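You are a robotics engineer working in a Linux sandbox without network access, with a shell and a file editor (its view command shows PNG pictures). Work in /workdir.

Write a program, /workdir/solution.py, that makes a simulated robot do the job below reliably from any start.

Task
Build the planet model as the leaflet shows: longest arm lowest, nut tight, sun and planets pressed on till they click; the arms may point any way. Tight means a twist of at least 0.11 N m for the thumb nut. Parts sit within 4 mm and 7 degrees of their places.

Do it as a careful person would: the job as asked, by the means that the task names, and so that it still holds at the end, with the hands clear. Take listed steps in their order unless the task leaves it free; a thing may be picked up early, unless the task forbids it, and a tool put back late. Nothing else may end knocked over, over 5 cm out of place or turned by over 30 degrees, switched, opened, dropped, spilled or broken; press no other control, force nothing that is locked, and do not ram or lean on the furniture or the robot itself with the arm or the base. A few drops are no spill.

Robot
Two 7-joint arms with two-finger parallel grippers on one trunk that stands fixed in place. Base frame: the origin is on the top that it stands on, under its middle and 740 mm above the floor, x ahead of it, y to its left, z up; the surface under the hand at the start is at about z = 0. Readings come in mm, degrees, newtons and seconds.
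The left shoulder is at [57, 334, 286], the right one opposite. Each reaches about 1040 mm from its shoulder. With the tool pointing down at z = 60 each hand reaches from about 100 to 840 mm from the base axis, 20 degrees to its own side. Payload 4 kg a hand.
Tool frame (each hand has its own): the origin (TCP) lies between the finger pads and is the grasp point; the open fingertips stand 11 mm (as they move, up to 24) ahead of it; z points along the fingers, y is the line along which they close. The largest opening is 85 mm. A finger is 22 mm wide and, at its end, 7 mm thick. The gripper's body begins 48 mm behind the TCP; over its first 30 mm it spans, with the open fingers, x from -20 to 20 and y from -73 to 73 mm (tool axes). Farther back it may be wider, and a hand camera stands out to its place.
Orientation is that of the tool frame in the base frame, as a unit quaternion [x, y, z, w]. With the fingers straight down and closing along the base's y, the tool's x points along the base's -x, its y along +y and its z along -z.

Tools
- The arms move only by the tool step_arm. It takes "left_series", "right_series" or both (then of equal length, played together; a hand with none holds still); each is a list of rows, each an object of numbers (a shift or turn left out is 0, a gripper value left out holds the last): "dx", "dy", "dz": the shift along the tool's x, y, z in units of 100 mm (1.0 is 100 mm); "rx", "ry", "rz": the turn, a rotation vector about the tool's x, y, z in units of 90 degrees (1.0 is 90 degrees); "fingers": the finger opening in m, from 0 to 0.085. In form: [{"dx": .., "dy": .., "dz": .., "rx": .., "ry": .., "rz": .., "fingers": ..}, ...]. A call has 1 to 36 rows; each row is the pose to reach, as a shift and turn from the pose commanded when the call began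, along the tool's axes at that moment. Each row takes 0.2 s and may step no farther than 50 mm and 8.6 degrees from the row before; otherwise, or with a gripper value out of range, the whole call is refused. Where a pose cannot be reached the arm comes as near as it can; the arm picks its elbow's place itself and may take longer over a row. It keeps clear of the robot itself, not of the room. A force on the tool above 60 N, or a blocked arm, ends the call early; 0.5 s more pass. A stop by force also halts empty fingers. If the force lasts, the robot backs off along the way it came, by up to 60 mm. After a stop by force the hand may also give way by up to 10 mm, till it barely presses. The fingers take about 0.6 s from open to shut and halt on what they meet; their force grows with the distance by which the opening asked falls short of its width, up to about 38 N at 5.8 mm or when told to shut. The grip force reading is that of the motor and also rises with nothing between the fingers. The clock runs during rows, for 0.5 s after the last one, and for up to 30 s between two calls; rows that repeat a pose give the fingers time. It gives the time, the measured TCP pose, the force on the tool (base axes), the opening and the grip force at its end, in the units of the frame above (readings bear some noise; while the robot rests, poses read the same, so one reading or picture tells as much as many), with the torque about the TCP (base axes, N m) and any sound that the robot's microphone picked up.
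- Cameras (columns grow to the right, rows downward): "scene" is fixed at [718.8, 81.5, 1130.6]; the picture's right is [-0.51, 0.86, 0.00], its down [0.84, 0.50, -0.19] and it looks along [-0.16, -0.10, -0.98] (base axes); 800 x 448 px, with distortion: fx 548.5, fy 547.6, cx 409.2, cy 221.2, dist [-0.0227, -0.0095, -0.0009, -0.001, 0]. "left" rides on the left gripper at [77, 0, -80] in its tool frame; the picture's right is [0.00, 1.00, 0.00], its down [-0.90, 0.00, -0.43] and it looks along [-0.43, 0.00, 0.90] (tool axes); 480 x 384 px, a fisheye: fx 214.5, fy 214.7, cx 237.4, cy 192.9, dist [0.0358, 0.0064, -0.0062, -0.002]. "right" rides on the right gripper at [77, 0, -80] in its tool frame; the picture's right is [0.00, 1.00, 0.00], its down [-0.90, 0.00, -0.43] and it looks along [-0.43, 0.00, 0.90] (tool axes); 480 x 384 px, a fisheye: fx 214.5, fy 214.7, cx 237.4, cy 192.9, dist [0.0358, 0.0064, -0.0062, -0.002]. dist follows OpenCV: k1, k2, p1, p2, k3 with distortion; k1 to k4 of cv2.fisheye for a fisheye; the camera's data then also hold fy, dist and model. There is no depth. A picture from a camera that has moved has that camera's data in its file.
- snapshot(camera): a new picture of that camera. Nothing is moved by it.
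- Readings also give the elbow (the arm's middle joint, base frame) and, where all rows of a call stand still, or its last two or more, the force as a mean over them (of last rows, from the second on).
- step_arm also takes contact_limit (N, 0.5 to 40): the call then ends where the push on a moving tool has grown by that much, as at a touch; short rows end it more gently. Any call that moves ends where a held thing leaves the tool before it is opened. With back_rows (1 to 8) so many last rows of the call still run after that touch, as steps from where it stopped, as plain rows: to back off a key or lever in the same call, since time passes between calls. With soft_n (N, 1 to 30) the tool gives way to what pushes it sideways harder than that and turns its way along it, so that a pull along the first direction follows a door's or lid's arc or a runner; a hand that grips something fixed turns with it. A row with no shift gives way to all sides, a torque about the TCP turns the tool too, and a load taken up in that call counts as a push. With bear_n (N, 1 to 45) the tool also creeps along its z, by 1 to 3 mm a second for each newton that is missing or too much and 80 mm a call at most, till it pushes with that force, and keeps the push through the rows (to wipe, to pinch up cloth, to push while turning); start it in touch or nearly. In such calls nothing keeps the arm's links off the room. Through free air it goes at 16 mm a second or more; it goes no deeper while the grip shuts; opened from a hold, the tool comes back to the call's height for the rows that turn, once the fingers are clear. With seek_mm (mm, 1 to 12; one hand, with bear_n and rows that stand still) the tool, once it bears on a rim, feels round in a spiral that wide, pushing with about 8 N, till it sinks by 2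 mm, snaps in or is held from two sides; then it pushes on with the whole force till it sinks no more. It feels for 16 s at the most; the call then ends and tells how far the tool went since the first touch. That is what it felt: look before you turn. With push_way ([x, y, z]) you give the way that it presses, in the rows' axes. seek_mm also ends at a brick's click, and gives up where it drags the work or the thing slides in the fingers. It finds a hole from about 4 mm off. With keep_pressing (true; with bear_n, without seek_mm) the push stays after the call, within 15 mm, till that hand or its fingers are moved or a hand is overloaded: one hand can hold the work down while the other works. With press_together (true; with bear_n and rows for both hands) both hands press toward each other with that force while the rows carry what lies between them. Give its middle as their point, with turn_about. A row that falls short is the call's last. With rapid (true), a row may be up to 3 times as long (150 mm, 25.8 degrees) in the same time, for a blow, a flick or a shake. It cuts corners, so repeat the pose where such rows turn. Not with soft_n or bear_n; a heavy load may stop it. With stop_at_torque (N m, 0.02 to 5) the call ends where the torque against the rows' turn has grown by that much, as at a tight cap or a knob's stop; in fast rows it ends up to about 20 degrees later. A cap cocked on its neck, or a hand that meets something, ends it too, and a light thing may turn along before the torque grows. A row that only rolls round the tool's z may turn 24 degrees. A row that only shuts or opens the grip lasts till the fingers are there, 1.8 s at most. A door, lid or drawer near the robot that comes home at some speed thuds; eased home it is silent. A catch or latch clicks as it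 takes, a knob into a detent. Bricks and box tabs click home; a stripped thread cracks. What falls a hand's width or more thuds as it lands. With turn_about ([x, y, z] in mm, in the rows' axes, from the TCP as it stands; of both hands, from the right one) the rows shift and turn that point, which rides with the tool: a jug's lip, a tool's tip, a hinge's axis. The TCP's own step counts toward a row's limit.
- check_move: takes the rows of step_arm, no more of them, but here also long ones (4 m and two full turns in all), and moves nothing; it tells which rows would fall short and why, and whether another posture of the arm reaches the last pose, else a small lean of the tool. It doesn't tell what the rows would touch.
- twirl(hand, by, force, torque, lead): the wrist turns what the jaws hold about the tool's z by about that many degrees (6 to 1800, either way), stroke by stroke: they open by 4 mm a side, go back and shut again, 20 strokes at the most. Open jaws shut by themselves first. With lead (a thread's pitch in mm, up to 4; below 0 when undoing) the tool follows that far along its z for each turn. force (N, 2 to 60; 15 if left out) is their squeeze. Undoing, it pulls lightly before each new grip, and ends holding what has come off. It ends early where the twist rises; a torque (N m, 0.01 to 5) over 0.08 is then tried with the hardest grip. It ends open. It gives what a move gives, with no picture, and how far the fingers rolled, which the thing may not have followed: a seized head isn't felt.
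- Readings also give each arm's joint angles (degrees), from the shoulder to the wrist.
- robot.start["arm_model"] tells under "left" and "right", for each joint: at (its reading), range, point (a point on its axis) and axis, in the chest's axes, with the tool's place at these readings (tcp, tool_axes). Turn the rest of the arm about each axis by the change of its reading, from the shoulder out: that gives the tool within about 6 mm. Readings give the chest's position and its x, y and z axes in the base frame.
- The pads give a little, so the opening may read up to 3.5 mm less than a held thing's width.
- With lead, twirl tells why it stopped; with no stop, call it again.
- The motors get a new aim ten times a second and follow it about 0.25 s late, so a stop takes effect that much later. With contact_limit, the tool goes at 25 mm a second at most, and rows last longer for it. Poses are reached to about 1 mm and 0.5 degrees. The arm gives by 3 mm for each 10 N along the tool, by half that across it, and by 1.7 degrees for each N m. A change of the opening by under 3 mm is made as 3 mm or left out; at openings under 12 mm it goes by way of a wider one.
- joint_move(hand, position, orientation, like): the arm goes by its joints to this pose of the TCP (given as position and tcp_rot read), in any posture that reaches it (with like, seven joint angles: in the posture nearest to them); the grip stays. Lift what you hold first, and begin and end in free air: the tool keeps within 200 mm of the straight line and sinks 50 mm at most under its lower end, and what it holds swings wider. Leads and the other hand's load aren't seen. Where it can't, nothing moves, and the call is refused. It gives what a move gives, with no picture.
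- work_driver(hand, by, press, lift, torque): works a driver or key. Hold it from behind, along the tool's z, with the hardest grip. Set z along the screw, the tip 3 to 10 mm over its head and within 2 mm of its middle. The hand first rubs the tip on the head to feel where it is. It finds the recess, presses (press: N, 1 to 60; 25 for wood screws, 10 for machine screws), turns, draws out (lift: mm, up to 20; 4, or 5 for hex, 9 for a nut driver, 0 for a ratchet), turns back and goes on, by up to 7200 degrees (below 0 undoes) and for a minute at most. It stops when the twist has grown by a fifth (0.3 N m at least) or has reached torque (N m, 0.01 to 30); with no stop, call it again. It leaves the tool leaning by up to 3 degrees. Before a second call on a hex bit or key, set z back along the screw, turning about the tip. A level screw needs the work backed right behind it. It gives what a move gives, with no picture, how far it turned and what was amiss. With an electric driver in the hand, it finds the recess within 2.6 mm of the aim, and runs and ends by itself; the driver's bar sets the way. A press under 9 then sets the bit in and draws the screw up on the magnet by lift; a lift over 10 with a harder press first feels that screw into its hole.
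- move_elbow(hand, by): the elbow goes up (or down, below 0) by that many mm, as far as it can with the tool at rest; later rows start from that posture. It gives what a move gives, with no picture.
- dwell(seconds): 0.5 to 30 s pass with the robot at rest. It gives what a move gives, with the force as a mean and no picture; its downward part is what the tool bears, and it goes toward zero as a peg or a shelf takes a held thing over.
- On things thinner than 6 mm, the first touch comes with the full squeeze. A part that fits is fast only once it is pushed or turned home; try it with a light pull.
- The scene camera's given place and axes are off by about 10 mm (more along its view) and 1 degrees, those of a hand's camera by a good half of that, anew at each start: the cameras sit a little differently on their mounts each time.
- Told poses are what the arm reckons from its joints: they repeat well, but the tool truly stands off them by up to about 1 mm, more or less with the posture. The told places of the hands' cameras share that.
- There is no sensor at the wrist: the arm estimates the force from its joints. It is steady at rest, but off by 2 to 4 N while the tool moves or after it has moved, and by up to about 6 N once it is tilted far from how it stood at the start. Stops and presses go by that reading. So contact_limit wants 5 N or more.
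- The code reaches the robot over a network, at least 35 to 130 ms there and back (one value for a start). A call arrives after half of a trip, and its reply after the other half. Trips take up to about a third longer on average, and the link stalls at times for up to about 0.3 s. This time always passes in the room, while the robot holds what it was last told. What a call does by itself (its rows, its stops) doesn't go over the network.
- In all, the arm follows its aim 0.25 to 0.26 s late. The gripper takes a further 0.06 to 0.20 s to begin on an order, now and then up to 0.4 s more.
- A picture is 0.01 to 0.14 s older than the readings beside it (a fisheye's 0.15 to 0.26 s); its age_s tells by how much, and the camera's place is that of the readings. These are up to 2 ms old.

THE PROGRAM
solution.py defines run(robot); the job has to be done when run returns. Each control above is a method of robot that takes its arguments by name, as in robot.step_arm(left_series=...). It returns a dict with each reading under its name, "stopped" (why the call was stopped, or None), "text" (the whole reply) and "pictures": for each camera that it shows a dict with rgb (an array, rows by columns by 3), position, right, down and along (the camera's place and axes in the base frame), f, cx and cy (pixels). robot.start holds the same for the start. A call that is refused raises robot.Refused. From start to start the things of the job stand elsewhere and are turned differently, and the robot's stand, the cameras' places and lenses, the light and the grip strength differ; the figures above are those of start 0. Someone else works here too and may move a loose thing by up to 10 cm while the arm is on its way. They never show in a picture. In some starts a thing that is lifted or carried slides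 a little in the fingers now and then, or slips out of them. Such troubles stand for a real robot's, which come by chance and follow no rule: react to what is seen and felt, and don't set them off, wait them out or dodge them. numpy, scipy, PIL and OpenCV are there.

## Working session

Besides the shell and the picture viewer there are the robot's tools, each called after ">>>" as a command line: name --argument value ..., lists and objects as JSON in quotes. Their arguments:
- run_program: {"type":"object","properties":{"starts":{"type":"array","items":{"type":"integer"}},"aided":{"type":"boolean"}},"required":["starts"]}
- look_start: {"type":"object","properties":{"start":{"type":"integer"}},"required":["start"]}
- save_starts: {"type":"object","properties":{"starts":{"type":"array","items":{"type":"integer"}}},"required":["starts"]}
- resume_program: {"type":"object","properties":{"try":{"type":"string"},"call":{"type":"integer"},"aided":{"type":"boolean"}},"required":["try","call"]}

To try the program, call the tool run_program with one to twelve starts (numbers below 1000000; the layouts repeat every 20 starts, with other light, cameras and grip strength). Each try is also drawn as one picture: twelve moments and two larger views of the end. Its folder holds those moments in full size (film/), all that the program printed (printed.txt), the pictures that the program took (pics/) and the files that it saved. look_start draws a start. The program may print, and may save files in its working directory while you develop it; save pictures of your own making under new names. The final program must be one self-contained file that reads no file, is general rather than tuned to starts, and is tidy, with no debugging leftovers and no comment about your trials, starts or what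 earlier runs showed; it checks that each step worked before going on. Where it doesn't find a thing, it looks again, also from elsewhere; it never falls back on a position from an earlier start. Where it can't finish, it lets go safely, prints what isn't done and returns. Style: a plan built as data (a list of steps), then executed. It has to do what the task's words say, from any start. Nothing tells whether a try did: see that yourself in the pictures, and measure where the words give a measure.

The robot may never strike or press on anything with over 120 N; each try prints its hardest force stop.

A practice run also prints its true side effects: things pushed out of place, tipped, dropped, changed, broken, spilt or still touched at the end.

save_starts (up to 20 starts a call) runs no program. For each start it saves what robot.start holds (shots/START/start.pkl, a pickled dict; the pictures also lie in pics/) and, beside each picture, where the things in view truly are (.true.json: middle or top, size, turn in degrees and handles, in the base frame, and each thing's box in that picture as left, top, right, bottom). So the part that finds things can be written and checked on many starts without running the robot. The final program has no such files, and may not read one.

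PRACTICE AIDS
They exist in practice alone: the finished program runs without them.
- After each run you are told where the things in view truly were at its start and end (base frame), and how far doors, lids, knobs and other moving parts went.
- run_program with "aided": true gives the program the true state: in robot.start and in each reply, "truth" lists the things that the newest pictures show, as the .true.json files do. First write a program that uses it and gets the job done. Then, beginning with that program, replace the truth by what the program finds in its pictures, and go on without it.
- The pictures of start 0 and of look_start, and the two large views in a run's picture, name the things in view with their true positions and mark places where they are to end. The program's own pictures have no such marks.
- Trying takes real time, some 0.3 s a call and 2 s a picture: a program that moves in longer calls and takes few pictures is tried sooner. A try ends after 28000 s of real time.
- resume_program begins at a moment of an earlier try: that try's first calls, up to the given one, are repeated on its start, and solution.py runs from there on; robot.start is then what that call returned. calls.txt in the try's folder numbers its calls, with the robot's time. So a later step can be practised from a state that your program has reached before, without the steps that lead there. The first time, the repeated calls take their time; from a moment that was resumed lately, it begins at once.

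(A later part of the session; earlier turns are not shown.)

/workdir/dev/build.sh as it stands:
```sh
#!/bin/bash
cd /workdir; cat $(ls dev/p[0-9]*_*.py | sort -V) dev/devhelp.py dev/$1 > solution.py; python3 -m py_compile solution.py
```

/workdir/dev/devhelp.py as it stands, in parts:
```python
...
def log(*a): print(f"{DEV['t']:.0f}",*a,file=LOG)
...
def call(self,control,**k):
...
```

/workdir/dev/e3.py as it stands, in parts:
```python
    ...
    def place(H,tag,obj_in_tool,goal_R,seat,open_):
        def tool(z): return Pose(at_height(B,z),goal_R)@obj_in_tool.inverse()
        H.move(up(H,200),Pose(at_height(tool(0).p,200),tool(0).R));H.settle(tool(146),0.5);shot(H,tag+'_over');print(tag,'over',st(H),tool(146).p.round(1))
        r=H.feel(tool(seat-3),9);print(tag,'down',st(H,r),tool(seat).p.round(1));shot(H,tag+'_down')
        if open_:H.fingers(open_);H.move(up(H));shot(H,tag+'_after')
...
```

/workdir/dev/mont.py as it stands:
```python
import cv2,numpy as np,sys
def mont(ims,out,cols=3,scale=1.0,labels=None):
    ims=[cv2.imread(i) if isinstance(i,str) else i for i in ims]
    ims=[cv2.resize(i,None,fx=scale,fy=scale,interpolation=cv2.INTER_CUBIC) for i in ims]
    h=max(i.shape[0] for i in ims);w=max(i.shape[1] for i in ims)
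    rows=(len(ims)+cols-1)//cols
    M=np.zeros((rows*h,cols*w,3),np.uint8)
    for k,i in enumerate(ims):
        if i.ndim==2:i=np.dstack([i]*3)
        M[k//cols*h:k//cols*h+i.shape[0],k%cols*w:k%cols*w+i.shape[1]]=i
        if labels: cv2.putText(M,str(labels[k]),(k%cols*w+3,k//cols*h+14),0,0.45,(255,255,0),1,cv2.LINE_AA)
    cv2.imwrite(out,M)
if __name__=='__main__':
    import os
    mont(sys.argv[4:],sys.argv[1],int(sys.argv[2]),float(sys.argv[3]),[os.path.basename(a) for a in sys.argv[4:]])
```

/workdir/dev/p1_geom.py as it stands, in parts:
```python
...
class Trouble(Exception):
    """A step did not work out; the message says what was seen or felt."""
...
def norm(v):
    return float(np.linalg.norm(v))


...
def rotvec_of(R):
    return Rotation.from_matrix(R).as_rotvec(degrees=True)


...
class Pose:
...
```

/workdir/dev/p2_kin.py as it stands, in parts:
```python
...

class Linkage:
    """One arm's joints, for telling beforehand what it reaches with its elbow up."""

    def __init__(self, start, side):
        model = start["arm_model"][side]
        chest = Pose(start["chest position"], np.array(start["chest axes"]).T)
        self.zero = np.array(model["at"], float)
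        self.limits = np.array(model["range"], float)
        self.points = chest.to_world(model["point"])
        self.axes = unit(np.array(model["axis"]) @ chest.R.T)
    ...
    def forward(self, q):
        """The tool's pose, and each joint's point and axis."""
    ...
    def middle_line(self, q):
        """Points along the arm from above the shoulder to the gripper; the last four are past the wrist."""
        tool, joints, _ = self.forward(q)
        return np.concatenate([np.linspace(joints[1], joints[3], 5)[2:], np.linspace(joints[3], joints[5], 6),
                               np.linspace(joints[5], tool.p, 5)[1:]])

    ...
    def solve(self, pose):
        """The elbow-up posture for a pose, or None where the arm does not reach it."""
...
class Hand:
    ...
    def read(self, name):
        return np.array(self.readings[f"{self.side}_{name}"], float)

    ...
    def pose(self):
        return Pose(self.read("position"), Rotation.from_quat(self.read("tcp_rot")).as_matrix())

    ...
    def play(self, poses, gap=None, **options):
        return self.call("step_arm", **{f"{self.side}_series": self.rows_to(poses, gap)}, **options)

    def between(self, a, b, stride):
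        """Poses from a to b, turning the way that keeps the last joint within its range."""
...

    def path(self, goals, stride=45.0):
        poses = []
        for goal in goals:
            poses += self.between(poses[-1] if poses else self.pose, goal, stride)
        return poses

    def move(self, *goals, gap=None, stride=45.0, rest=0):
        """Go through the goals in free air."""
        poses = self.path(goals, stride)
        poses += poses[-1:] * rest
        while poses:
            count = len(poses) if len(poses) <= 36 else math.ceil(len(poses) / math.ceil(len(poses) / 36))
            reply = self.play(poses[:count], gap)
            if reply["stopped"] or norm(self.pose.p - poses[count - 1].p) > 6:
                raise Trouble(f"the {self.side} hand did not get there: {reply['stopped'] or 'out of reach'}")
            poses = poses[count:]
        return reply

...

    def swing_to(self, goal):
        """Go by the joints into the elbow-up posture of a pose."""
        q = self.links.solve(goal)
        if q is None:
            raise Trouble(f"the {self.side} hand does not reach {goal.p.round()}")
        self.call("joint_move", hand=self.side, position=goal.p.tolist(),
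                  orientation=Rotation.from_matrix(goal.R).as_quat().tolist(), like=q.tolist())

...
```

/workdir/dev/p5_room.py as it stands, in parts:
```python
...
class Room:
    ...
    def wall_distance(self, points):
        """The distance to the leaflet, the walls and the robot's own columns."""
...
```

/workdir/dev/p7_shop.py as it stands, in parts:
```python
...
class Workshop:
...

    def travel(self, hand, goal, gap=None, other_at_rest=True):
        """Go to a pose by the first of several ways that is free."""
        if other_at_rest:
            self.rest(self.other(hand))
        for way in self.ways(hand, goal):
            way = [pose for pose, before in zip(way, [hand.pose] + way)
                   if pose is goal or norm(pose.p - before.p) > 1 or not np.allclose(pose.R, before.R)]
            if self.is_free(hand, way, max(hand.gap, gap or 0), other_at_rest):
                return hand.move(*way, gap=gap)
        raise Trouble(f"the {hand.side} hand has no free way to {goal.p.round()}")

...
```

```bash
cd /workdir/dev && cat p9_build.py devhelp.py off.py
```

```text
# ---------------------------------------------------------------- building the model

COLLAR_SEAT = FIRST_SEAT + 8 * HUB_HEIGHT + 6.0
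NUT_SEAT, THREAD_LENGTH, THREAD_PITCH = COLLAR_SEAT + 13.0, 5.0, 1.0
NUT_TORQUE = 0.2
PRESSES = (12, 18, 25, 33, 42)


class Builder(Handling):
    def mounted_arms(self):
        return [part for part in self.parts.values() if isinstance(part, Arm) and part.mounted]

    def measure_post(self, views):
        """Take the post's place from the dial's rings; if the base has been moved, find it anew."""
        hiding = np.concatenate([self.obstacles()] + [part.filling(views[-1].tool @ part.grip) for part in self.held_by(views[-1].hand)])
        views = [view.without(hiding) for view in views]
        middle, quality = fit_dial(views, self.post)
        if quality < 0.4:
            rough = find_dial(views)
            middle, quality = fit_dial(views, self.post if rough is None else rough)
        if quality < 0.4:
            raise Trouble("the dial's rings are not to be seen")
        shift, self.post = at_height(middle - self.post, 0), at_height(middle, 0)
        for part in self.parts.values():
            if part.mounted:
                part.pose = part.pose.shifted(shift)
        return norm(shift)

    def measure_arms(self):
        """Find which way each mounted arm points now."""
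        views = [view for aside in (-60, 60) for view in self.look_at(self.post + UP * PIN_TOP, 220, aside=aside)]
        self.measure_post(views)
        for arm in self.mounted_arms():
            hub = at_height(self.post, arm.seat)
            bar = sum(arm.bar_scores(view.tones, hub + UP * 2.5) for view in views)
            angle = np.argmax(bar * (1.5 - np.abs(wrap(np.arange(360) - bearing(arm.pose.R[:, 0]))) / 180))
            arm.pose = Pose(hub, turn(UP * angle))
            planet = self.parts[arm.name.split()[0]]
            if planet.mounted:
                planet.pose = Pose(at_height(arm.pose.to_world(arm.pin), planet.pose.p[2]))

    def take_for(self, part, choose_goal):
        """Take a part so that it can go to its place, turning it over on the mat if need be; returns its pose there."""
        for _ in range(7):
            if not part.holder:
                self.pick(part)
            if isinstance(part, Ball):
                self.inspect_socket(part)
            else:
                part.fit_in_hand([part.holder.look()])
            goal = choose_goal(part)
            if goal:
                return goal
            self.set_down(part)
        raise Trouble(f"{part.name} could not be turned the right way up")

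    def best_goal(self, part, goals, above):
        """Of (merit, pose) for a held part, the best pose at which the hand has room too; or None."""
        hand, obstacles, best, chosen = part.holder, self.obstacles(), -np.inf, None
        for merit, goal in sorted(goals, key=lambda entry: -entry[0]):
            pose = goal @ part.grip.inverse()
            if merit > best and angle_between(pose.R[:, 2], -UP) < MOST_LEAN:
                poses = [pose.shifted(UP * height) for height in np.linspace(0, above, 4)]
                room = min(self.gripper_room(each, part.width + 10, obstacles) for each in poses)
                slack = min(self.arm_room(hand, each) for each in poses[::3]) if room > 0 else 0
                merit -= 3 * max(0, 6 - room) + max(0, 25 - slack) / 2
                if slack > 4 and merit > best:
                    best, chosen = merit, goal
        return chosen

    def upright_goals(self, part, middle, camera_to=None):
        """A round part at this place, turned every way; the camera may be wanted on one side."""
        flip = POINTING_DOWN if isinstance(part, Ring) and part.grip.R[2, 2] > 0 else np.eye(3)
        goals = [Pose(middle, turn(UP * yaw) @ flip) for yaw in range(0, 360, 10)]
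        wanted = self.outward(part.holder, middle) if camera_to is None else camera_to
        return [(-abs(wrap(swing_and_twist(goal.R @ part.grip.R.T)[1] - wanted)) / 12, goal) for goal in goals]

    def arm_goal(self, arm):
        """The arm on the post, pointing where it is least in the way of what is still to be done."""
        loose = np.concatenate([part.filling() for part in self.loose_parts() if part.pose] + [[[0, 0, 0, 0]]])
        pins = np.array([other.pose.to_world(other.pin) for other in self.mounted_arms()] + [np.zeros(3)])
        obstacles, goals = self.obstacles(), []
        for angle in range(0, 360, 4):
            goal = Pose(at_height(self.post, arm.seat), turn(UP * angle))
            balls, pin = arm.filling(goal), goal.to_world(arm.pin)
            bar = balls[np.linalg.norm(balls[:, :2] - self.post[:2], axis=1) > HUB_RADIUS + 12]
            clear = [(np.linalg.norm(bar[:, None, :2] - loose[:, :2], axis=-1) - loose[:, 3]).min(),
                     self.room.wall_distance(bar[:, :3]).min() - 15, np.linalg.norm(pins - pin, axis=1).min() - 10]
            if self.load_room(bar, obstacles) > 1 and min(clear) > 5:
                goals.append((min(*clear, 65) + sum(np.minimum(clear, 90)) / 10, goal))
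        return self.best_goal(arm, goals, POST_TOP + 10 - arm.seat)

    def ring_goal(self, ring):
        return self.best_goal(ring, self.upright_goals(ring, at_height(self.post, NUT_SEAT + THREAD_LENGTH)), 25)

    def thread_on(self, part, goal):
        """Lower a held part over the post to this pose."""
        hand = part.holder

        def at(height):
            return Pose(at_height(self.post, height), goal.R) @ part.grip.inverse()

        over = POST_TOP + part.half_height
        self.travel(hand, at(over + 10))
        for _ in range(3):
            view, before = hand.look(), hand.pose @ part.grip
            self.check_hold(hand)
            part.fit_in_hand([view])
            if self.measure_post([view]) < 4 and norm((hand.pose @ part.grip).p - before.p) < 4:
                break
            self.travel(hand, at(over + 10))
        hand.settle(at(over + 2))
        hand.feel(at(goal.p[2] - 2.5), 7)
        if (hand.pose @ part.grip).p[2] > over - 3:
            hand.play([hand.pose] * 4, bear_n=6, seek_mm=4, push_way=(-UP @ hand.pose.R).tolist())
        for _ in range(3):
            height = (hand.pose @ part.grip).p[2]
            if goal.p[2] + 1.8 < height < over - 2:
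                hand.feel(hand.pose.shifted(UP * (goal.p[2] - 2.5 - height)), 9)
        self.check_hold(hand)
        short = (hand.pose @ part.grip).p[2] - goal.p[2]
        if short > 2.5:
            hand.move(hand.pose.shifted(UP * (over + 10 - goal.p[2] - short)))
            raise Trouble(f"{part.name} caught on the post, {short:.0f} mm above its place")

    def confirm(self, part, hand):
        """See that a part is where it was left on the model."""
        for distance in (0, 190):
            views = self.look_at(part.pose.p, distance, [hand], aside=40) if distance else [hand.look()]
            above = [other.filling() for other in self.parts.values() if other.mounted and other.pose.p[2] > part.pose.p[2] + 5]
            views = [view.without(np.concatenate(above + [np.zeros((1, 4))])) for view in views]
            colour, seen = part.bar_colour(views, part.pose) if isinstance(part, Arm) else part.colour(views, part.pose)
            self.note = (colour, seen)
            if seen > 0.15 and colour > 0.25:
                part.mounted = True
                return
        part.last_seen, part.pose = part.pose.p, None
        raise Trouble(f"{part.name} is not to be seen at its place")

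    def stack_arm(self, arm):
        goal = self.take_for(arm, self.arm_goal)
        hand = arm.holder
        self.thread_on(arm, goal)
        self.let_go(arm, 10)
        arm.pose = Pose(at_height(self.post, arm.seat), turn(UP * bearing(arm.pose.R[:, 0])))
        self.confirm(arm, hand)

    def stack_ring(self, ring):
        """The collar is let slide down the last of the way; the nut comes to rest on the thread."""
        goal = self.take_for(ring, self.ring_goal)
        hand = ring.holder
        self.thread_on(ring, goal)
        self.let_go(ring, 10)
        ring.pose = Pose(at_height(self.post, COLLAR_SEAT if ring.name == "collar" else goal.p[2]))
        self.confirm(ring, hand)

    def tighten(self, nut):
        hand = self.nearer_hands(self.post)[0]
        gap = 2 * nut.radius + OPENING
        pose = Pose(nut.pose.p + UP * (tip_reach(2 * nut.radius) - 2), tool_axes(self.outward(hand, self.post)))
        self.travel(hand, backed(pose, 40), gap)
        self.measure_post([hand.look()])
        pose = Pose(at_height(self.post, pose.p[2]), pose.R)
        hand.settle(backed(pose, 20))
        hand.feel(pose, 7)
        hand.settle(pose)
        for _ in range(12):
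            reply = hand.call("twirl", hand=hand.side, by=720, lead=THREAD_PITCH, torque=NUT_TORQUE)
            tight = "rose to the torque" in (reply["stopped"] or "")
            if tight and reply["fingers rolled"] < 45 or reply["stopped"] and not tight:
                break
        self.lift(hand)
        if not tight:
            raise Trouble(f"the nut did not come tight: {reply['stopped']}")
        nut.pose = Pose(at_height(self.post, NUT_SEAT))
        self.measure_arms()

    def pin_of(self, ball):
        """The top of the pin that a ball goes on, and how deep that goes into it."""
        arm = self.parts.get(f"{ball.name} arm")
        return (arm.pose.to_world(arm.pin), PIN_TOP - PIN_FOOT) if arm else (at_height(self.post, POST_TOP), 10.0)

    def ball_goal(self, ball):
        top, depth = self.pin_of(ball)
        inward = bearing(self.post - top) if ball.name != "sun" else None
        return self.best_goal(ball, self.upright_goals(ball, top + UP * (ball.half_height - depth), inward), 25)

    def aim_ball(self, ball, goal):
        """Hold a ball over its pin and measure both; returns the pin's top."""
        hand, arm = ball.holder, self.parts.get(f"{ball.name} arm")
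        top, depth = self.pin_of(ball)
        over = (goal @ ball.grip.inverse()).shifted(UP * (depth + 16))
        beside = (over.shifted(at_height(over.R @ [-40, side * 55, 0], height)) for height in (0, 20, 40) for side in (1, -1))
        views = []
        for pose in [pose for pose in beside if self.can_stay(hand, pose)][:1] + [over]:
            self.travel(hand, pose)
            views.append(hand.look())
        self.check_hold(hand)
        ball.fit_in_hand(views[-1:])
        if not arm:
            self.measure_post(views)
            return self.pin_of(ball)[0]
        others = self.obstacles(without=[arm])
        others = others[others[:, 2] > arm.seat + 12]
        views = [view.without(np.concatenate([others, ball.filling(view.tool @ ball.grip)])) for view in views]
        pin = Pose(top, arm.pose.R)
        seen, quality = fit_pose(views, lambda eye: shifted_outline(arm.pin_outline(eye + arm.pin), -arm.pin), pin, (3, 3, 0.7, 0.5, 0.5, 1), (8, 5, 3, 1.5))
        self.note = (quality, seen.p - top)
        if quality < 0.45:
            raise Trouble(f"the pin of the {arm.name} is not where it was")
        return seen.p

    def press_on(self, ball):
        goal = self.take_for(ball, self.ball_goal)
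        hand, depth = ball.holder, self.pin_of(ball)[1]
        top = self.aim_ball(ball, goal)
        home = Pose(top + UP * (ball.half_height - depth), goal.R) @ ball.grip.inverse()
        down = (-UP @ home.R).tolist()
        hand.settle(home.shifted(UP * (depth + 2)), 0.2)
        replies = [hand.feel(home, 6)]
        if hand.pose.p[2] > home.p[2] + depth - 2.8:
            replies.append(hand.play([hand.pose] * 4, bear_n=14, seek_mm=3, push_way=down))
        for force in PRESSES:
            if not any(map(snapped, replies)) and hand.pose.p[2] < home.p[2] + depth - 2.8:
                replies.append(hand.play([hand.pose] * 4, bear_n=force, push_way=down))
        hand.ease_off()
        self.check_hold(hand)
        if not any(map(snapped, replies)):
            hand.move(hand.pose.shifted(UP * (depth + 16)))
            raise Trouble(f"{ball.name} did not click")
        self.let_go(ball, 10)
        ball.pose = Pose(top + UP * (ball.half_height - depth))
        self.confirm(ball, hand)

    def recover(self):
        """After trouble: notice what has been lost, and take the hands up out of the way."""
        for hand in self.hands:
            try:
                hand.call("dwell", seconds=1.0)
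                self.check_hold(hand)
            except Trouble as trouble:
                print(trouble)
            if self.room and hand.pose.p[2] < CARRY_HEIGHT - 20:
                self.lift(hand, min(CARRY_HEIGHT - hand.pose.p[2], 110))


def snapped(reply):
    return "snap" in str(reply.get("heard", "")) or "click" in str(reply.get("heard", ""))


def shifted_outline(outline, by):
    return outline[0] + by, outline[1]


# ---------------------------------------------------------------- the plan

PLANETS = ("Mercury", "Venus", "Earth", "Mars", "Jupiter", "Saturn", "Uranus", "Neptune")
PLAN = ([(f"put the {name} arm on the post", Builder.stack_arm, f"{name} arm") for name in reversed(PLANETS)]
        + [("put the collar on the post", Builder.stack_ring, "collar"),
           ("put the nut on the post", Builder.stack_ring, "nut"),
           ("tighten the nut", Builder.tighten, "nut")]
        + [(f"press {name} on", Builder.press_on, name) for name in PLANETS]
        + [("press the sun on", Builder.press_on, "sun")])
TRIES = 6


def carry_out(builder, action, part):
    for _ in range(TRIES):
        try:
            action(builder, part)
            return True
        except Trouble as trouble:
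            print(f"  again: {trouble}")
            builder.recover()
    return False


def run(robot):
    builder = Builder(robot)
    builder.take_stock()
    for words, action, name in PLAN:
        if not carry_out(builder, action, builder.parts[name]):
            print("not done:", words)
            break
    for hand in builder.hands:
        builder.rest(hand)

import pickle, time, os, sys, traceback, json
np.set_printoptions(suppress=True,linewidth=250,precision=2)
def say(r):
    return [l[:100] for l in r['text'].split('\n') if not l.startswith(('left_','right_','chest','t:','truth')) and 'joints allow' not in l]
def st(H,r=None):
    return f"p={H.pose.p} F={H.read('ft_force')} gap={H.gap} {say(r) if r else ''}"
LOG=open('log.txt','w',buffering=1);DEV={'n':0,'t':0,'tag':'','calls':0,'keys':set(),'truth':{}}
def log(*a): print(f"{DEV['t']:.0f}",*a,file=LOG)
_call=Hand.call
def call(self,control,**k):
    DEV['calls']+=1
    r=_call(self,control,**k);DEV['t']=r.get('t',DEV['t']);DEV['reply']=r
    if set(r)-DEV['keys']: log('    keys',set(r)-DEV['keys']);DEV['keys']|=set(r)
    for t in r.get('truth') or []:
        n=t['name']
        if 'arm' in n: n={236:'Neptune',212:'Uranus',181:'Saturn',147:'Jupiter',123:'Mars',104:'Earth',85:'Venus',67:'Mercury'}.get(round(t['size'][0]),'?')+' arm'
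        elif 'ball' in n: n=n.split()[1].capitalize()
        elif 'collar' in n: n='collar'
        DEV['truth'][n]=t
    if control not in('snapshot','dwell'):
        log('      #%d'%DEV['calls'],self.side[0],control[:5],{a[:7]:(len(b) if isinstance(b,list) else b) for a,b in k.items() if a!='hand'},st(self,r),self.read('joint angles').round().astype(int))
    return r
Hand.call=call
_init=View.__init__
def init(self,hand,picture):
    _init(self,hand,picture);self.n=DEV['n'];DEV['n']+=1
    pic=dict(picture);pic.update(rgb=cv2.imencode('.png',np.asarray(picture['rgb']))[1],side=hand.side,tcp=hand.pose.p,quat=hand.read('tcp_rot'),gap=hand.gap,truth=DEV.get('reply',{}).get('truth'),mount=hand.mount_error,mat=hand.mat_tone,tag=DEV['tag'])
    b=DEV.get('b')
    if b: pic['parts']={n:(p.pose and (p.pose.p,p.pose.R),p.holder and p.holder.side,p.grip and (p.grip.p,p.grip.R),p.mounted) for n,p in b.parts.items()};pic['post']=b.post
    pickle.dump(pic,open(f'v{self.n:03d}.pkl','wb'));log('     view',self.n)
View.__init__=init
def brief(x):
    if isinstance(x,Pose): return f"<{x.p.round(1)} tilt{angle_between(x.R[:,2],UP):.0f}@{bearing(x.R[:,2]):.0f} x@{bearing(x.R[:,0]):.0f}>"
    if isinstance(x,Part): return x.name
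    if isinstance(x,Hand): return x.side
    if isinstance(x,View): return 'v%d'%x.n
    if isinstance(x,(list,tuple)): return '['+' '.join(map(brief,x[:5]))+']'
    if isinstance(x,(float,np.floating)): return '%.2f'%x
    if callable(x): return ''
    return str(x)
def tru(p):
    t=DEV['truth'].get(p.name)
    if not t: return ''
    c=np.array(t['centre'])
    if isinstance(p,Arm): c=c-(t['size'][0]/2-25)*heading(t['yaw'])-UP*(t['size'][2]/2-4.5)
    return f"true{c.round(1)} tilt{t['tilt']} yaw{t['yaw']}"
def traced(cls,name,after=None,tag=False):
    f=getattr(cls,name)
    def g(self,*a,**k):
        t0=time.process_time()
        if tag: DEV['tag']=name+' '+' '.join(brief(x) for x in a[:1]);log(' >',DEV['tag'])
        r=f(self,*a,**k)
        log('  =',name,brief(self) if isinstance(self,Part) else '',*[brief(x) for x in a[:2] if not isinstance(x,(Plan,np.ndarray))],'->',brief(r),after(self,*a) if after else '',f'({time.process_time()-t0:.1f}s)')
        return r
    setattr(cls,name,g)
traced(Handling,'locate',lambda s,p:brief(p.pose)+tru(p),True)
traced(Handling,'choose_grasp');traced(Handling,'search_for',None,True)
traced(Handling,'pick',lambda s,p:brief(p.grip)+str(p.width),True)
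traced(Handling,'inspect_socket',lambda s,p:brief(p.grip),True);traced(Handling,'set_down',lambda s,p:brief(p.pose),True)
traced(Part,'fit_in_hand',lambda s,v:brief(s.grip));traced(Ball,'find_socket',lambda s,*a:brief(s.dark))
traced(Builder,'measure_post',lambda s,v:brief(s.post));traced(Builder,'measure_arms',lambda s:[round(bearing(a.pose.R[:,0])) for a in s.mounted_arms()],True)
traced(Builder,'best_goal');traced(Builder,'thread_on',None,True);traced(Builder,'confirm',lambda s,p,h:brief(s.note)+tru(p),True)
traced(Builder,'aim_ball',lambda s,*a:brief(s.note),True)
_search=Part.search
def search(self,plan):
    notes=[];f=self.fit
    def fit(v,p):
        r=f(v,p);notes.append('%.2f'%r[1]);return r
    c=self.candidates
    def cand(plan):
        r=c(plan);notes.append('scores '+' '.join('%.2f'%x[0] for x in r[:3])+' q');return r
    self.fit,self.candidates=fit,cand
    try: r=_search(self,plan)
    finally: del self.fit,self.candidates
    log('   search',self.name,*notes,brief(r));return r
Part.search=search
def save_state(b,name):
    robot=b.robot;b.robot=None
    for h in b.hands: h.robot=None
    class P(pickle.Pickler):
        def persistent_id(s,o): return o.__name__ if isinstance(o,type) and globals().get(o.__name__) is o and o.__module__==__name__ else None
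    with open(name,'wb') as f: P(f).dump(b)
    b.robot=robot
    for h in b.hands: h.robot=robot
def load_state(robot,name):
    class U(pickle.Unpickler):
        def persistent_load(s,n): return globals()[n]
    b=U(open(name,'rb')).load();b.robot=robot;fresh=model_parts()
    for h in b.hands: h.robot=robot
    for n,p in b.parts.items():
        for k,v in vars(fresh[n]).items():
            if k not in('pose','last_seen','holder','grip','width','mounted','not_at','poor_grips'): setattr(p,k,v)
    return b
_carry=carry_out
def carry_out(b,action,part):
    DEV['b']=b;k=[i for i,s in enumerate(PLAN) if s[1].__name__==action.__name__ and s[2]==part.name][0]
    save_state(b,f'state{k}.pkl');log('STEP',k,PLAN[k][0],'after call',DEV['calls'])
    return _carry(b,action,part)
_print=print
def print(*a,**k):
    if 'file' not in k: log('PRINT',*a);a=(f"{DEV['t']:.0f}",)+a
    _print(*a,**k)
_run=run
def run(robot):
    try:
        if robot.start.get('t',0)>5: resume(robot)
        else: _run(robot)
    except BaseException:
        log(traceback.format_exc());raise
    print('end',DEV['calls'],'calls',DEV['n'],'views')
def resume(robot):
    d,k,last=json.load(open('/workdir/dev/resume.json'));b=load_state(robot,f'/workdir/runs/{d}/state{k}.pkl')
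    for words,action,name in PLAN[k:last+1]:
        if not carry_out(b,action,b.parts[name]): print('not done',words);break
# offline harness
import pickle,json,glob,sys,os,time
import numpy as np;sys.path.insert(0,"/workdir/dev")
for f in sorted(glob.glob('/workdir/dev/p[0-9]*_*.py')): exec(compile(open(f).read(),f,'exec'))
from mont import mont
MAT=np.array([4.55,-0.07,0.02])
class FH:
    def __init__(s,side): s.side=side;s.mount_error=np.zeros(6);s.mat_tone=MAT;s.tool_from_camera=None
def mkview(h,pic,p,q,gap):
    h.pose=Pose(p,Rotation.from_quat(q).as_matrix());h.gap=gap;return View(h,pic)
def startviews(s):
    S=pickle.load(open(f'/workdir/shots/{s}/start.pkl','rb'))
    return [mkview(FH(x),S['pictures'][x],S[x+'_position'],S[x+'_tcp_rot'],85) for x in('left','right')],json.load(open(f'/workdir/shots/{s}/pics/000_scene.true.json'))['things']
def untone(t):
    t=np.nan_to_num(t+MAT,nan=0);g=t[...,0]-(t[...,1]+t[...,2])/3
    return np.clip(np.exp(np.stack([g+t[...,2],g,g+t[...,1]],-1))-6,0,255).astype(np.uint8)
def roompic(room,views,step=2.5):
    grid=plan_grid(room.bench,(-500,-750),(350,750),step,4);im=untone(plan_picture(views,grid)).copy()
    px=lambda P:tuple(((room.bench.to_local(P)[[1,0]]+[750,500])/step).round().astype(int).tolist())
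    B=room.bench.to_world
    cv2.rectangle(im,px(B(-room.board)),px(B(room.board)),(0,255,0));cv2.rectangle(im,px(B([*room.table[0],0])),px(B([*room.table[1],0])),(255,0,0))
    cv2.line(im,px(room.leaflet.to_world([0,-215,0])),px(room.leaflet.to_world([0,215,0])),(0,0,255))
    return im,px
def load(f):
    p=pickle.load(open(f,'rb'))
    if isinstance(p,dict) and 'rgb' in p and np.ndim(p['rgb'])<3: p['rgb']=cv2.imdecode(p['rgb'],1)
    return p
def state(d,k):
    class U(pickle.Unpickler):
        def persistent_load(s,n): return globals()[n]
    return U(open(glob.glob(f'/workdir/runs/{d}*/state{k}.pkl')[0],'rb')).load()
def V(d,n):
    f=glob.glob(f'/workdir/runs/{d}*/v{n:03d}.pkl')[0];v=oneview(f);v.n=n;p=load(f);v.post=p.get('post');v.parts=model_parts()
    for k,(pose,holder,grip,mounted) in p.get('parts',{}).items():
        q=v.parts[k];q.pose=pose and Pose(*pose);q.holder=holder;q.grip=grip and Pose(*grip);q.mounted=mounted
    return v
view=V
def runviews(d,tags=None,final=True):
    d=glob.glob(f'/workdir/runs/{d}')[0];H={x:FH(x) for x in('left','right')};V=[]
    for f in sorted(glob.glob(d+'/v*.pkl')):
        p=load(f);h=H[p['side']];h.mount_error=p['mount'];h.mat_tone=p['mat']
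        if tags and not any(p['tag'].startswith(t) for t in tags): continue
        v=mkview(h,p,p['tcp'],p['quat'],p['gap']);v.tag=p['tag'];v.truth=p['truth'];v.n=int(f[-7:-4]);v.gap=p['gap'];V.append(v)
    return V,H
def oneview(f,mount=None,side='left'):
    p=load(f);h=FH(p.get('side',side));h.mount_error=np.array(p['mount'] if mount is None else mount);h.mat_tone=p.get('mat',MAT)
    v=mkview(h,p,p['tcp'],p['quat'],p['gap']);v.tag=p.get('tag');v.truth=p['truth'];v.gap=p['gap'];return v
def zoom(v,c,w,size=480,pts=(),gain=1.0):
    c=v.project(np.array(c,float)) if len(c)==3 else np.array(c,float);k=size/w
    M=np.array([[k,0,size/2-k*c[0]],[0,k,size/2-k*c[1]]]);im=cv2.warpAffine(np.clip(v.whole[...,::-1]*gain,0,255).astype(np.uint8),M,(size,size),flags=cv2.INTER_CUBIC)
    for j,P in enumerate(pts):
        for u in v.project(np.asarray(P,float).reshape(-1,3)): cv2.circle(im,tuple(((u-c)*k+size/2).round().astype(int).tolist()),1,[(0,255,0),(0,0,255),(255,0,255),(255,255,0)][j%4],-1)
    return im
XR=np.array([2.54,-5.43,-13.13,0.25,0.28,-0.1]);XL=np.array([-1.46,4.22,9.54,0.73,-0.41,-0.86])
def rundir(s): return os.path.basename(sorted(glob.glob(f'/workdir/runs/02[012]_start{s}'))[0])
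def truths(V):
    T={}
    for v in V:
        for t in v.truth or []:
            n=t['name']
            if 'arm' in n: n='arm%d'%round(t['size'][0]) if 'size' in t else n
            T[n]=t
    return T
np.set_printoptions(suppress=True,linewidth=200)
def layout(s):
    C=load('/workdir/dev/cals.pkl');V,H=runviews(rundir(s))
    for x in H: H[x].mount_error=C[s,x][0]
    post=(C[s,'left'][1]+C[s,'right'][1])/2;f=f'/tmp/room{s}.pkl'
    room=Room.__new__(Room);vars(room).update(load(f)[0])
    return V,room,post,truths(V)
ARMLEN={236:'Neptune',212:'Uranus',181:'Saturn',147:'Jupiter',123:'Mars',104:'Earth',85:'Venus',67:'Mercury'}
def truepos(T):
    out={}
    for k,t in T.items():
        c=np.array(t['centre'])
        if k.startswith('arm'):
            L=int(k[3:]);p=c-(L/2-25)*heading(t['yaw']);p[2]=c[2]-t['size'][2]/2;out[ARMLEN[L]+' arm']=(p,t['yaw'],t['tilt'])
        elif 'ball' in k: out[k.split()[1].capitalize()]=(c,t['yaw'],t['tilt'])
        elif 'collar' in k: out['collar']=(c,t['yaw'],t['tilt'])
        else: out[k]=(c,t['yaw'],t['tilt'])
    return out

def dialballs(post):
    g=[(x,y,DIAL_TOP-6,8) for x in range(-80,81,8) for y in range(-80,81,8) if x*x+y*y<80**2]+[(0,0,z,5) for z in range(28,141,4)]
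    return np.array(g,float)+[*post,0]
```

```bash
cd /workdir/runs/024_start0 && grep -n "STEP" log.txt | cut -c1-120; awk '/STEP 11/{f=1} f' log.txt | sed 's/\[\[.*\]\]//' | cut -c1-260 | head -60
```

```text
81:109 STEP 0 put the Neptune arm on the post after call 80
223:262 STEP 1 put the Uranus arm on the post after call 191
269:305 STEP 2 put the Saturn arm on the post after call 226
316:346 STEP 3 put the Jupiter arm on the post after call 262
357:383 STEP 4 put the Mars arm on the post after call 293
400:424 STEP 5 put the Earth arm on the post after call 326
444:465 STEP 6 put the Venus arm on the post after call 360
492:522 STEP 7 put the Mercury arm on the post after call 396
535:567 STEP 8 put the collar on the post after call 429
610:636 STEP 9 put the nut on the post after call 487
656:672 STEP 10 tighten the nut after call 522
683:882 STEP 11 press Mercury on after call 546
882 STEP 11 press Mercury on after call 546
882  > pick Mercury
882  > locate Mercury
882   = choose_grasp  Mercury -> [left <[521.3 231.5  32. ] tilt180@0 x@75> 14.60]  (0.0s)
886       #547 r step_ {'right_s': 11} p=[ 324.9 -452.4  340.5] F=[ 1.2  1.4 -0.8] gap=85.2 [] [ -4  -3  20 103   1  80  -1]
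889       #548 l step_ {'left_se': 10} p=[556.4 173.6  96. ] F=[-1.1  0.1  0.9] gap=85.2 [] [ 20  41   4  88  -3  51 -90]
890      view 107
894       #551 l step_ {'left_se': 13} p=[455.  250.2  94.8] F=[-0.8 -0.6  1.9] gap=85.2 [] [  7  30  -6 112   5  38 -46]
895      view 108
895    search Mercury scores 0.90 0.38 0.34 q 0.75 <[521.2 229.9  15.2] tilt0@-21 x@-0>
895   = find_socket Mercury [v107 v108] -> None 0.16 (0.0s)
895   = locate  Mercury -> [v107 v108] <[521.2 229.9  15.2] tilt0@99 x@0> (0.4s)
895   = choose_grasp  Mercury -> [left <[521.2 229.9  33.7] tilt180@0 x@-15> 14.60]  (0.1s)
897       #554 l step_ {'left_se': 6} p=[521.2 229.4  78.5] F=[-0.2 -0.2  0.4] gap=30.3 [] [  1  40 -17  98  16  45 -11]
898      view 109
899       #557 l step_ {'left_se': 1} p=[520.5 229.3  54.9] F=[-1.   0.6  0.3] gap=30.3 [] [  2  42 -16 100  16  41 -11]
900       #558 l step_ {'left_se': 1} p=[522.  230.6  56.2] F=[-1.   0.8  1.1] gap=30.3 [] [  1  42 -16 100  16  41 -11]
901       #559 l step_ {'left_se': 1} p=[521.3 229.3  55.5] F=[-1.  -1.5  0.3] gap=30.3 [] [  1  42 -16 100  16  41 -11]
902       #560 l step_ {'left_se': 1} p=[520.6 229.8  55.5] F=[-0.1 -1.2  1.4] gap=30.3 [] [  2  42 -16 100  17  41 -12]
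903       #561 l step_ {'left_se': 6, 'contact': 7} p=[521.4 230.3  33.7] F=[ 0.  -0.5  1.8] gap=30.3 [] [  2  44 -15 101  17  38 -12]
904       #562 l step_ {'left_se': 1} p=[521.  229.3  34.1] F=[-0.3  0.8  0.3] gap=30.3 [] [  2  44 -16 100  17  38 -12]
905       #563 l step_ {'left_se': 1} p=[521.4 230.5  33.7] F=[-0.8  0.  -0.1] gap=30.3 [] [  2  44 -15 100  17  38 -12]
906       #564 l step_ {'left_se': 1} p=[520.6 229.9  33.3] F=[-0.6  1.3  1.1] gap=30.3 [] [  2  44 -15 101  17  38 -12]
906       #565 l step_ {'left_se': 1} p=[521.6 229.6  33.7] F=[-1.2  1.6 -0.5] gap=30.3 [] [  2  44 -15 100  17  38 -12]
908       #566 l step_ {'left_se': 1} p=[521.6 229.6  33.7] F=[-1.3  1.6 -0.5] gap=14.7 [] [  2  44 -15 100  17  38 -12]
908       #567 l step_ {'left_se': 1} p=[521.6 229.2  78.8] F=[-0.5  0.3 -1. ] gap=14.7 [] [  1  39 -17  98  15  44 -10]
908   = pick  Mercury -> None <[-0.4 -0.  18.6] tilt180@-161 x@-15>14.7 (0.6s)
908  > inspect_socket Mercury
912     keys {'stops so far', 'the left upper arm leant on something, up to 35 N', 'stopped in row 13 (left hand)'}
912       #568 l step_ {'left_se': 17} p=[470.9 114.5 241.8] F=[0.6 0.8 0.9] gap=14.7 ['the left upper arm leant on something, up to 35 N', 'stops so far: 1', 'stopped in row 13 (left hand): the arm was blocked (upper arm on something outside); the commanded p
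912 PRINT   again: the left hand did not get there: stopped in row 13 (left hand): the arm was blocked (upper arm on something outside); the commanded pose is now the measured one
916  > inspect_socket Mercury
916     keys {'stopped in row 3 (left hand)', 'the left upper arm leant on something, up to 24 N'}
916       #571 l step_ {'left_se': 6} p=[469.5 108.5 251. ] F=[0.9 0.7 1.8] gap=14.7 ['the left upper arm leant on something, up to 24 N', 'stops so far: 2', 'stopped in row 3 (left hand): the arm was blocked (upper arm on something outside); the commanded po'
916 PRINT   again: the left hand did not get there: stopped in row 3 (left hand): the arm was blocked (upper arm on something outside); the commanded pose is now the measured one
918     keys {'the left upper arm leant on something, up to 7 N'}
920     keys {'the left upper arm leant on something, up to 5 N'}
920  > inspect_socket Mercury
920     keys {'stopped in row 2 (left hand)', 'the left upper arm leant on something, up to 65 N', 'hardest press of base, trunk or arm so far'}
920       #574 l step_ {'left_se': 5} p=[465.   98.9 261. ] F=[1.2 0.9 1.8] gap=14.7 ['the left upper arm leant on something, up to 65 N', 'hardest press of base, trunk or arm so far: 65 N', 'stops so far: 3', 'stopped in row 2 (left hand): the arm was blocked
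920 PRINT   again: the left hand did not get there: stopped in row 2 (left hand): the arm was blocked (upper arm on something outside); the commanded pose is now the measured one
922     keys {'the left upper arm leant on something, up to 27 N'}
924  > inspect_socket Mercury
925     keys {'the left upper arm leant on something, up to 63 N'}
925       #577 l step_ {'left_se': 5} p=[461.8  93.1 268.1] F=[0.2 0.2 0. ] gap=14.7 ['the left upper arm leant on something, up to 63 N', 'hardest press of base, trunk or arm so far: 65 N', 'stops so far: 4', 'stopped in row 2 (left hand): the arm was blocked
925 PRINT   again: the left hand did not get there: stopped in row 2 (left hand): the arm was blocked (upper arm on something outside); the commanded pose is now the measured one
926     keys {'the left upper arm leant on something, up to 18 N'}
928     keys {'the left upper arm leant on something, up to 10 N'}
928  > inspect_socket Mercury
929     keys {'the left upper arm leant on something, up to 80 N'}
929       #580 l step_ {'left_se': 4} p=[459.1  86.6 275.2] F=[ 0.7  0.8 -0.7] gap=14.7 ['the left upper arm leant on something, up to 80 N', 'hardest press of base, trunk or arm so far: 77 N', 'stops so far: 5', 'stopped in row 2 (left hand): the arm was bloc
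929 PRINT   again: the left hand did not get there: stopped in row 2 (left hand): the arm was blocked (upper arm on something outside); the commanded pose is now the measured one
930     keys {'the left upper arm leant on something, up to 19 N'}
932  > inspect_socket Mercury
933     keys {'the left upper arm leant on something, up to 61 N'}
933       #583 l step_ {'left_se': 4} p=[457.3  82.6 280.4] F=[0.5 1.2 0.6] gap=14.7 ['the left upper arm leant on something, up to 61 N', 'hardest press of base, trunk or arm so far: 77 N', 'stops so far: 6', 'stopped in row 2 (left hand): the arm was blocked
933 PRINT   again: the left hand did not get there: stopped in row 2 (left hand): the arm was blocked (upper arm on something outside); the commanded pose is now the measured one
934     keys {'the left upper arm leant on something, up to 13 N'}
936     keys {'the left upper arm leant on something, up to 8 N'}
936 PRINT not done: press Mercury on
```

```bash
cd /workdir/dev && python3 - <<'E'
import re
s=open('p2_kin.py').read()
old=s[s.index('    def move(self, *goals'):s.index('    def swing_to')]
new='''    def elbow_drift(self):
        """How far the elbow has swung away from its highest place."""
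        q = self.links.solve(self.pose)
        return 0.0 if q is None else norm(self.read("elbow") - self.links.forward(q)[1][3])

    def move(self, *goals, gap=None, leeway=None):
        """Go through the goals in free air. Turns swing the elbow out; it is raised before that exceeds the leeway."""
        poses = self.path(goals)
        while poses:
            count = math.ceil(len(poses) / math.ceil(len(poses) / 36))
            if leeway is not None:
                swing = ELBOW_SWING * np.cumsum([norm(rotvec_of(a.R.T @ b.R)) for a, b in zip([self.pose] + poses, poses[:count])])
                if self.elbow_drift() > max(leeway - swing[-1], 20):
                    self.call("move_elbow", hand=self.side, by=200)
                count = max(min(count, 3), np.searchsorted(swing, leeway - self.elbow_drift(), "right"))
            reply = self.play(poses[:count], gap)
            if reply["stopped"] or norm(self.pose.p - poses[count - 1].p) > 6:
                raise Trouble(f"the {self.side} hand did not get there: {reply['stopped'] or 'out of reach'}")
            poses = poses[count:]

    def settle(self, goal, within=0.3):
        """Go to a pose and take out what the arm misses it by; it overshoots in small steps."""
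        self.move(goal)
        for _ in range(4):
            if norm(self.pose.p - goal.p) > within:
                self.move(Pose(0.4 * self.pose.p + 0.6 * goal.p, goal.R))

'''
s=s.replace(old,new)
s=s.replace("def path(self, goals, stride=45.0):","def path(self, goals):").replace("self.between(poses[-1] if poses else self.pose, goal, stride)","self.between(poses[-1] if poses else self.pose, goal, 45.0)")
s=s.replace("\nclass Linkage:","\nELBOW_SWING = 2.6  # mm that the elbow may swing out for each degree that the tool turns\n\n\nclass Linkage:",1)
open('p2_kin.py','w').write(s)

s=open('p7_shop.py').read()
s=s.replace('''                return hand.move(*way, gap=gap)
''','''                return hand.move(*way, gap=gap, leeway=self.elbow_leeway(hand, way))
''')
s=s.replace('''    def travel(self''','''    def elbow_leeway(self, hand, way):
        postures = [q for q in map(hand.links.solve, [hand.pose] + hand.path(way)) if q is not None]
        return min([self.room.wall_distance(hand.links.middle_line(q)[:5]).min() - 85 for q in postures] + [200.0])

    def travel(self''')
open('p7_shop.py','w').write(s)

s=open('devhelp.py').read()
s=s.replace("self.read('joint angles').round().astype(int))","self.read('joint angles').round().astype(int),'dr%.0f'%self.elbow_drift(),DEV.get('b') and 'wall%.0f'%DEV['b'].room.wall_distance(self.read('elbow')))")
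s=s.replace("if set(r)-DEV['keys']: log('    keys',set(r)-DEV['keys']);DEV['keys']|=set(r)","if set(r)-DEV['keys']: log('    keys',{k:str(r[k])[:60] for k in set(r)-DEV['keys'] if DEV['calls']>1});DEV['keys']|=set(r)")
open('devhelp.py','w').write(s)
E
echo '["024_start0",11,12]' > resume.json; ./build.sh e0.py; grep -n "settle\|stride=\|rest=" p*_*.py | grep -v "def "
```

```text
p7_shop.py:138:            self.travel(hand, pose, other_at_rest=False)
p8_skills.py:132:        hand.settle(backed(pose, 22), 0.5)
p8_skills.py:137:        hand.settle(backed(hand.pose, 0.7) if touched else pose, 0.4)
p8_skills.py:164:        """Open a little so that the part settles between the fingers, then further, and draw back."""
p8_skills.py:186:        self.travel(viewer, backed(looking, 110), 85, other_at_rest=False)
p9_build.py:113:        hand.settle(at(over + 2))
p9_build.py:165:        hand.settle(backed(pose, 20))
p9_build.py:167:        hand.settle(pose)
p9_build.py:220:        hand.settle(home.shifted(UP * (depth + 2)), 0.2)
```

>>> resume_program --try "024_start0" --call 546 --aided true

```text
start 0: the program ran to its end; ended at 1103 s after 204 calls; force stops 0; side effects: none; picture: runs/025_start0/film.png
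truly, at the start (base frame, mm): planet model base middle [480.0, -20.0, 74.0], turned 90.0 degrees; planet arm middle [379.0, -285.0, 52.0], turned 90.0 degrees; planet arm middle [437.0, -251.0, 47.0], turned -90.0 degrees; planet arm middle [458.0, -476.0, 43.0], turned -88.0 degrees; planet arm middle [553.0, -219.0, 38.0], turned -90.0 degrees; planet arm middle [611.0, -341.0, 34.0], turned 90.0 degrees; planet arm middle [367.0, 196.0, 29.0], turned 126.0 degrees; planet arm middle [355.0, 361.0, 25.0], turned -177.0 degrees; planet arm middle [660.0, -85.0, 18.0], turned 75.0 degrees; brass collar middle [521.0, 395.0, 10.0], turned -6.0 degrees; model neptune ball middle [408.0, 306.0, 18.0], turned 17.0 degrees; model uranus ball middle [580.0, 107.0, 18.0], turned -58.0 degrees; model saturn ball middle [466.0, 228.0, 20.0], turned 94.0 degrees; model jupiter ball middle [640.0, 140.0, 23.0], turned -119.0 degrees; model mars ball middle [309.0, -83.0, 7.0], turned 132.0 degrees; model earth ball middle [367.0, -100.0, 17.0], turned 157.0 degrees
truly, at the end (base frame, mm): planet model base middle [480.0, -20.0, 74.0], turned 90.0 degrees; planet arm middle [509.0, 68.0, 72.0], turned 72.0 degrees; planet arm middle [460.0, -98.0, 76.0], turned -104.0 degrees; planet arm middle [425.0, 15.0, 81.0], turned 148.0 degrees; planet arm middle [495.0, -66.0, 85.0], turned -72.0 degrees; planet arm middle [444.0, -14.0, 90.0], turned 171.0 degrees; planet arm middle [477.0, 6.0, 94.0], turned 97.0 degrees; planet arm middle [497.0, -23.0, 99.0], turned -11.0 degrees; planet arm middle [474.0, -26.0, 103.0], turned -134.0 degrees; brass collar middle [480.0, -20.0, 106.0], turned 171.0 degrees; model neptune ball middle [408.0, 306.0, 18.0], turned 17.0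 degrees; model uranus ball middle [580.0, 107.0, 18.0], turned -58.0 degrees; model saturn ball middle [477.0, 286.0, 20.0], turned 97.0 degrees; model jupiter ball middle [640.0, 140.0, 23.0], turned -119.0 degrees; model mars ball middle [309.0, -83.0, 7.0], turned 132.0 degrees; model earth ball middle [367.0, -100.0, 17.0], turned 157.0 degrees
1102 end 204 calls 16 views
```

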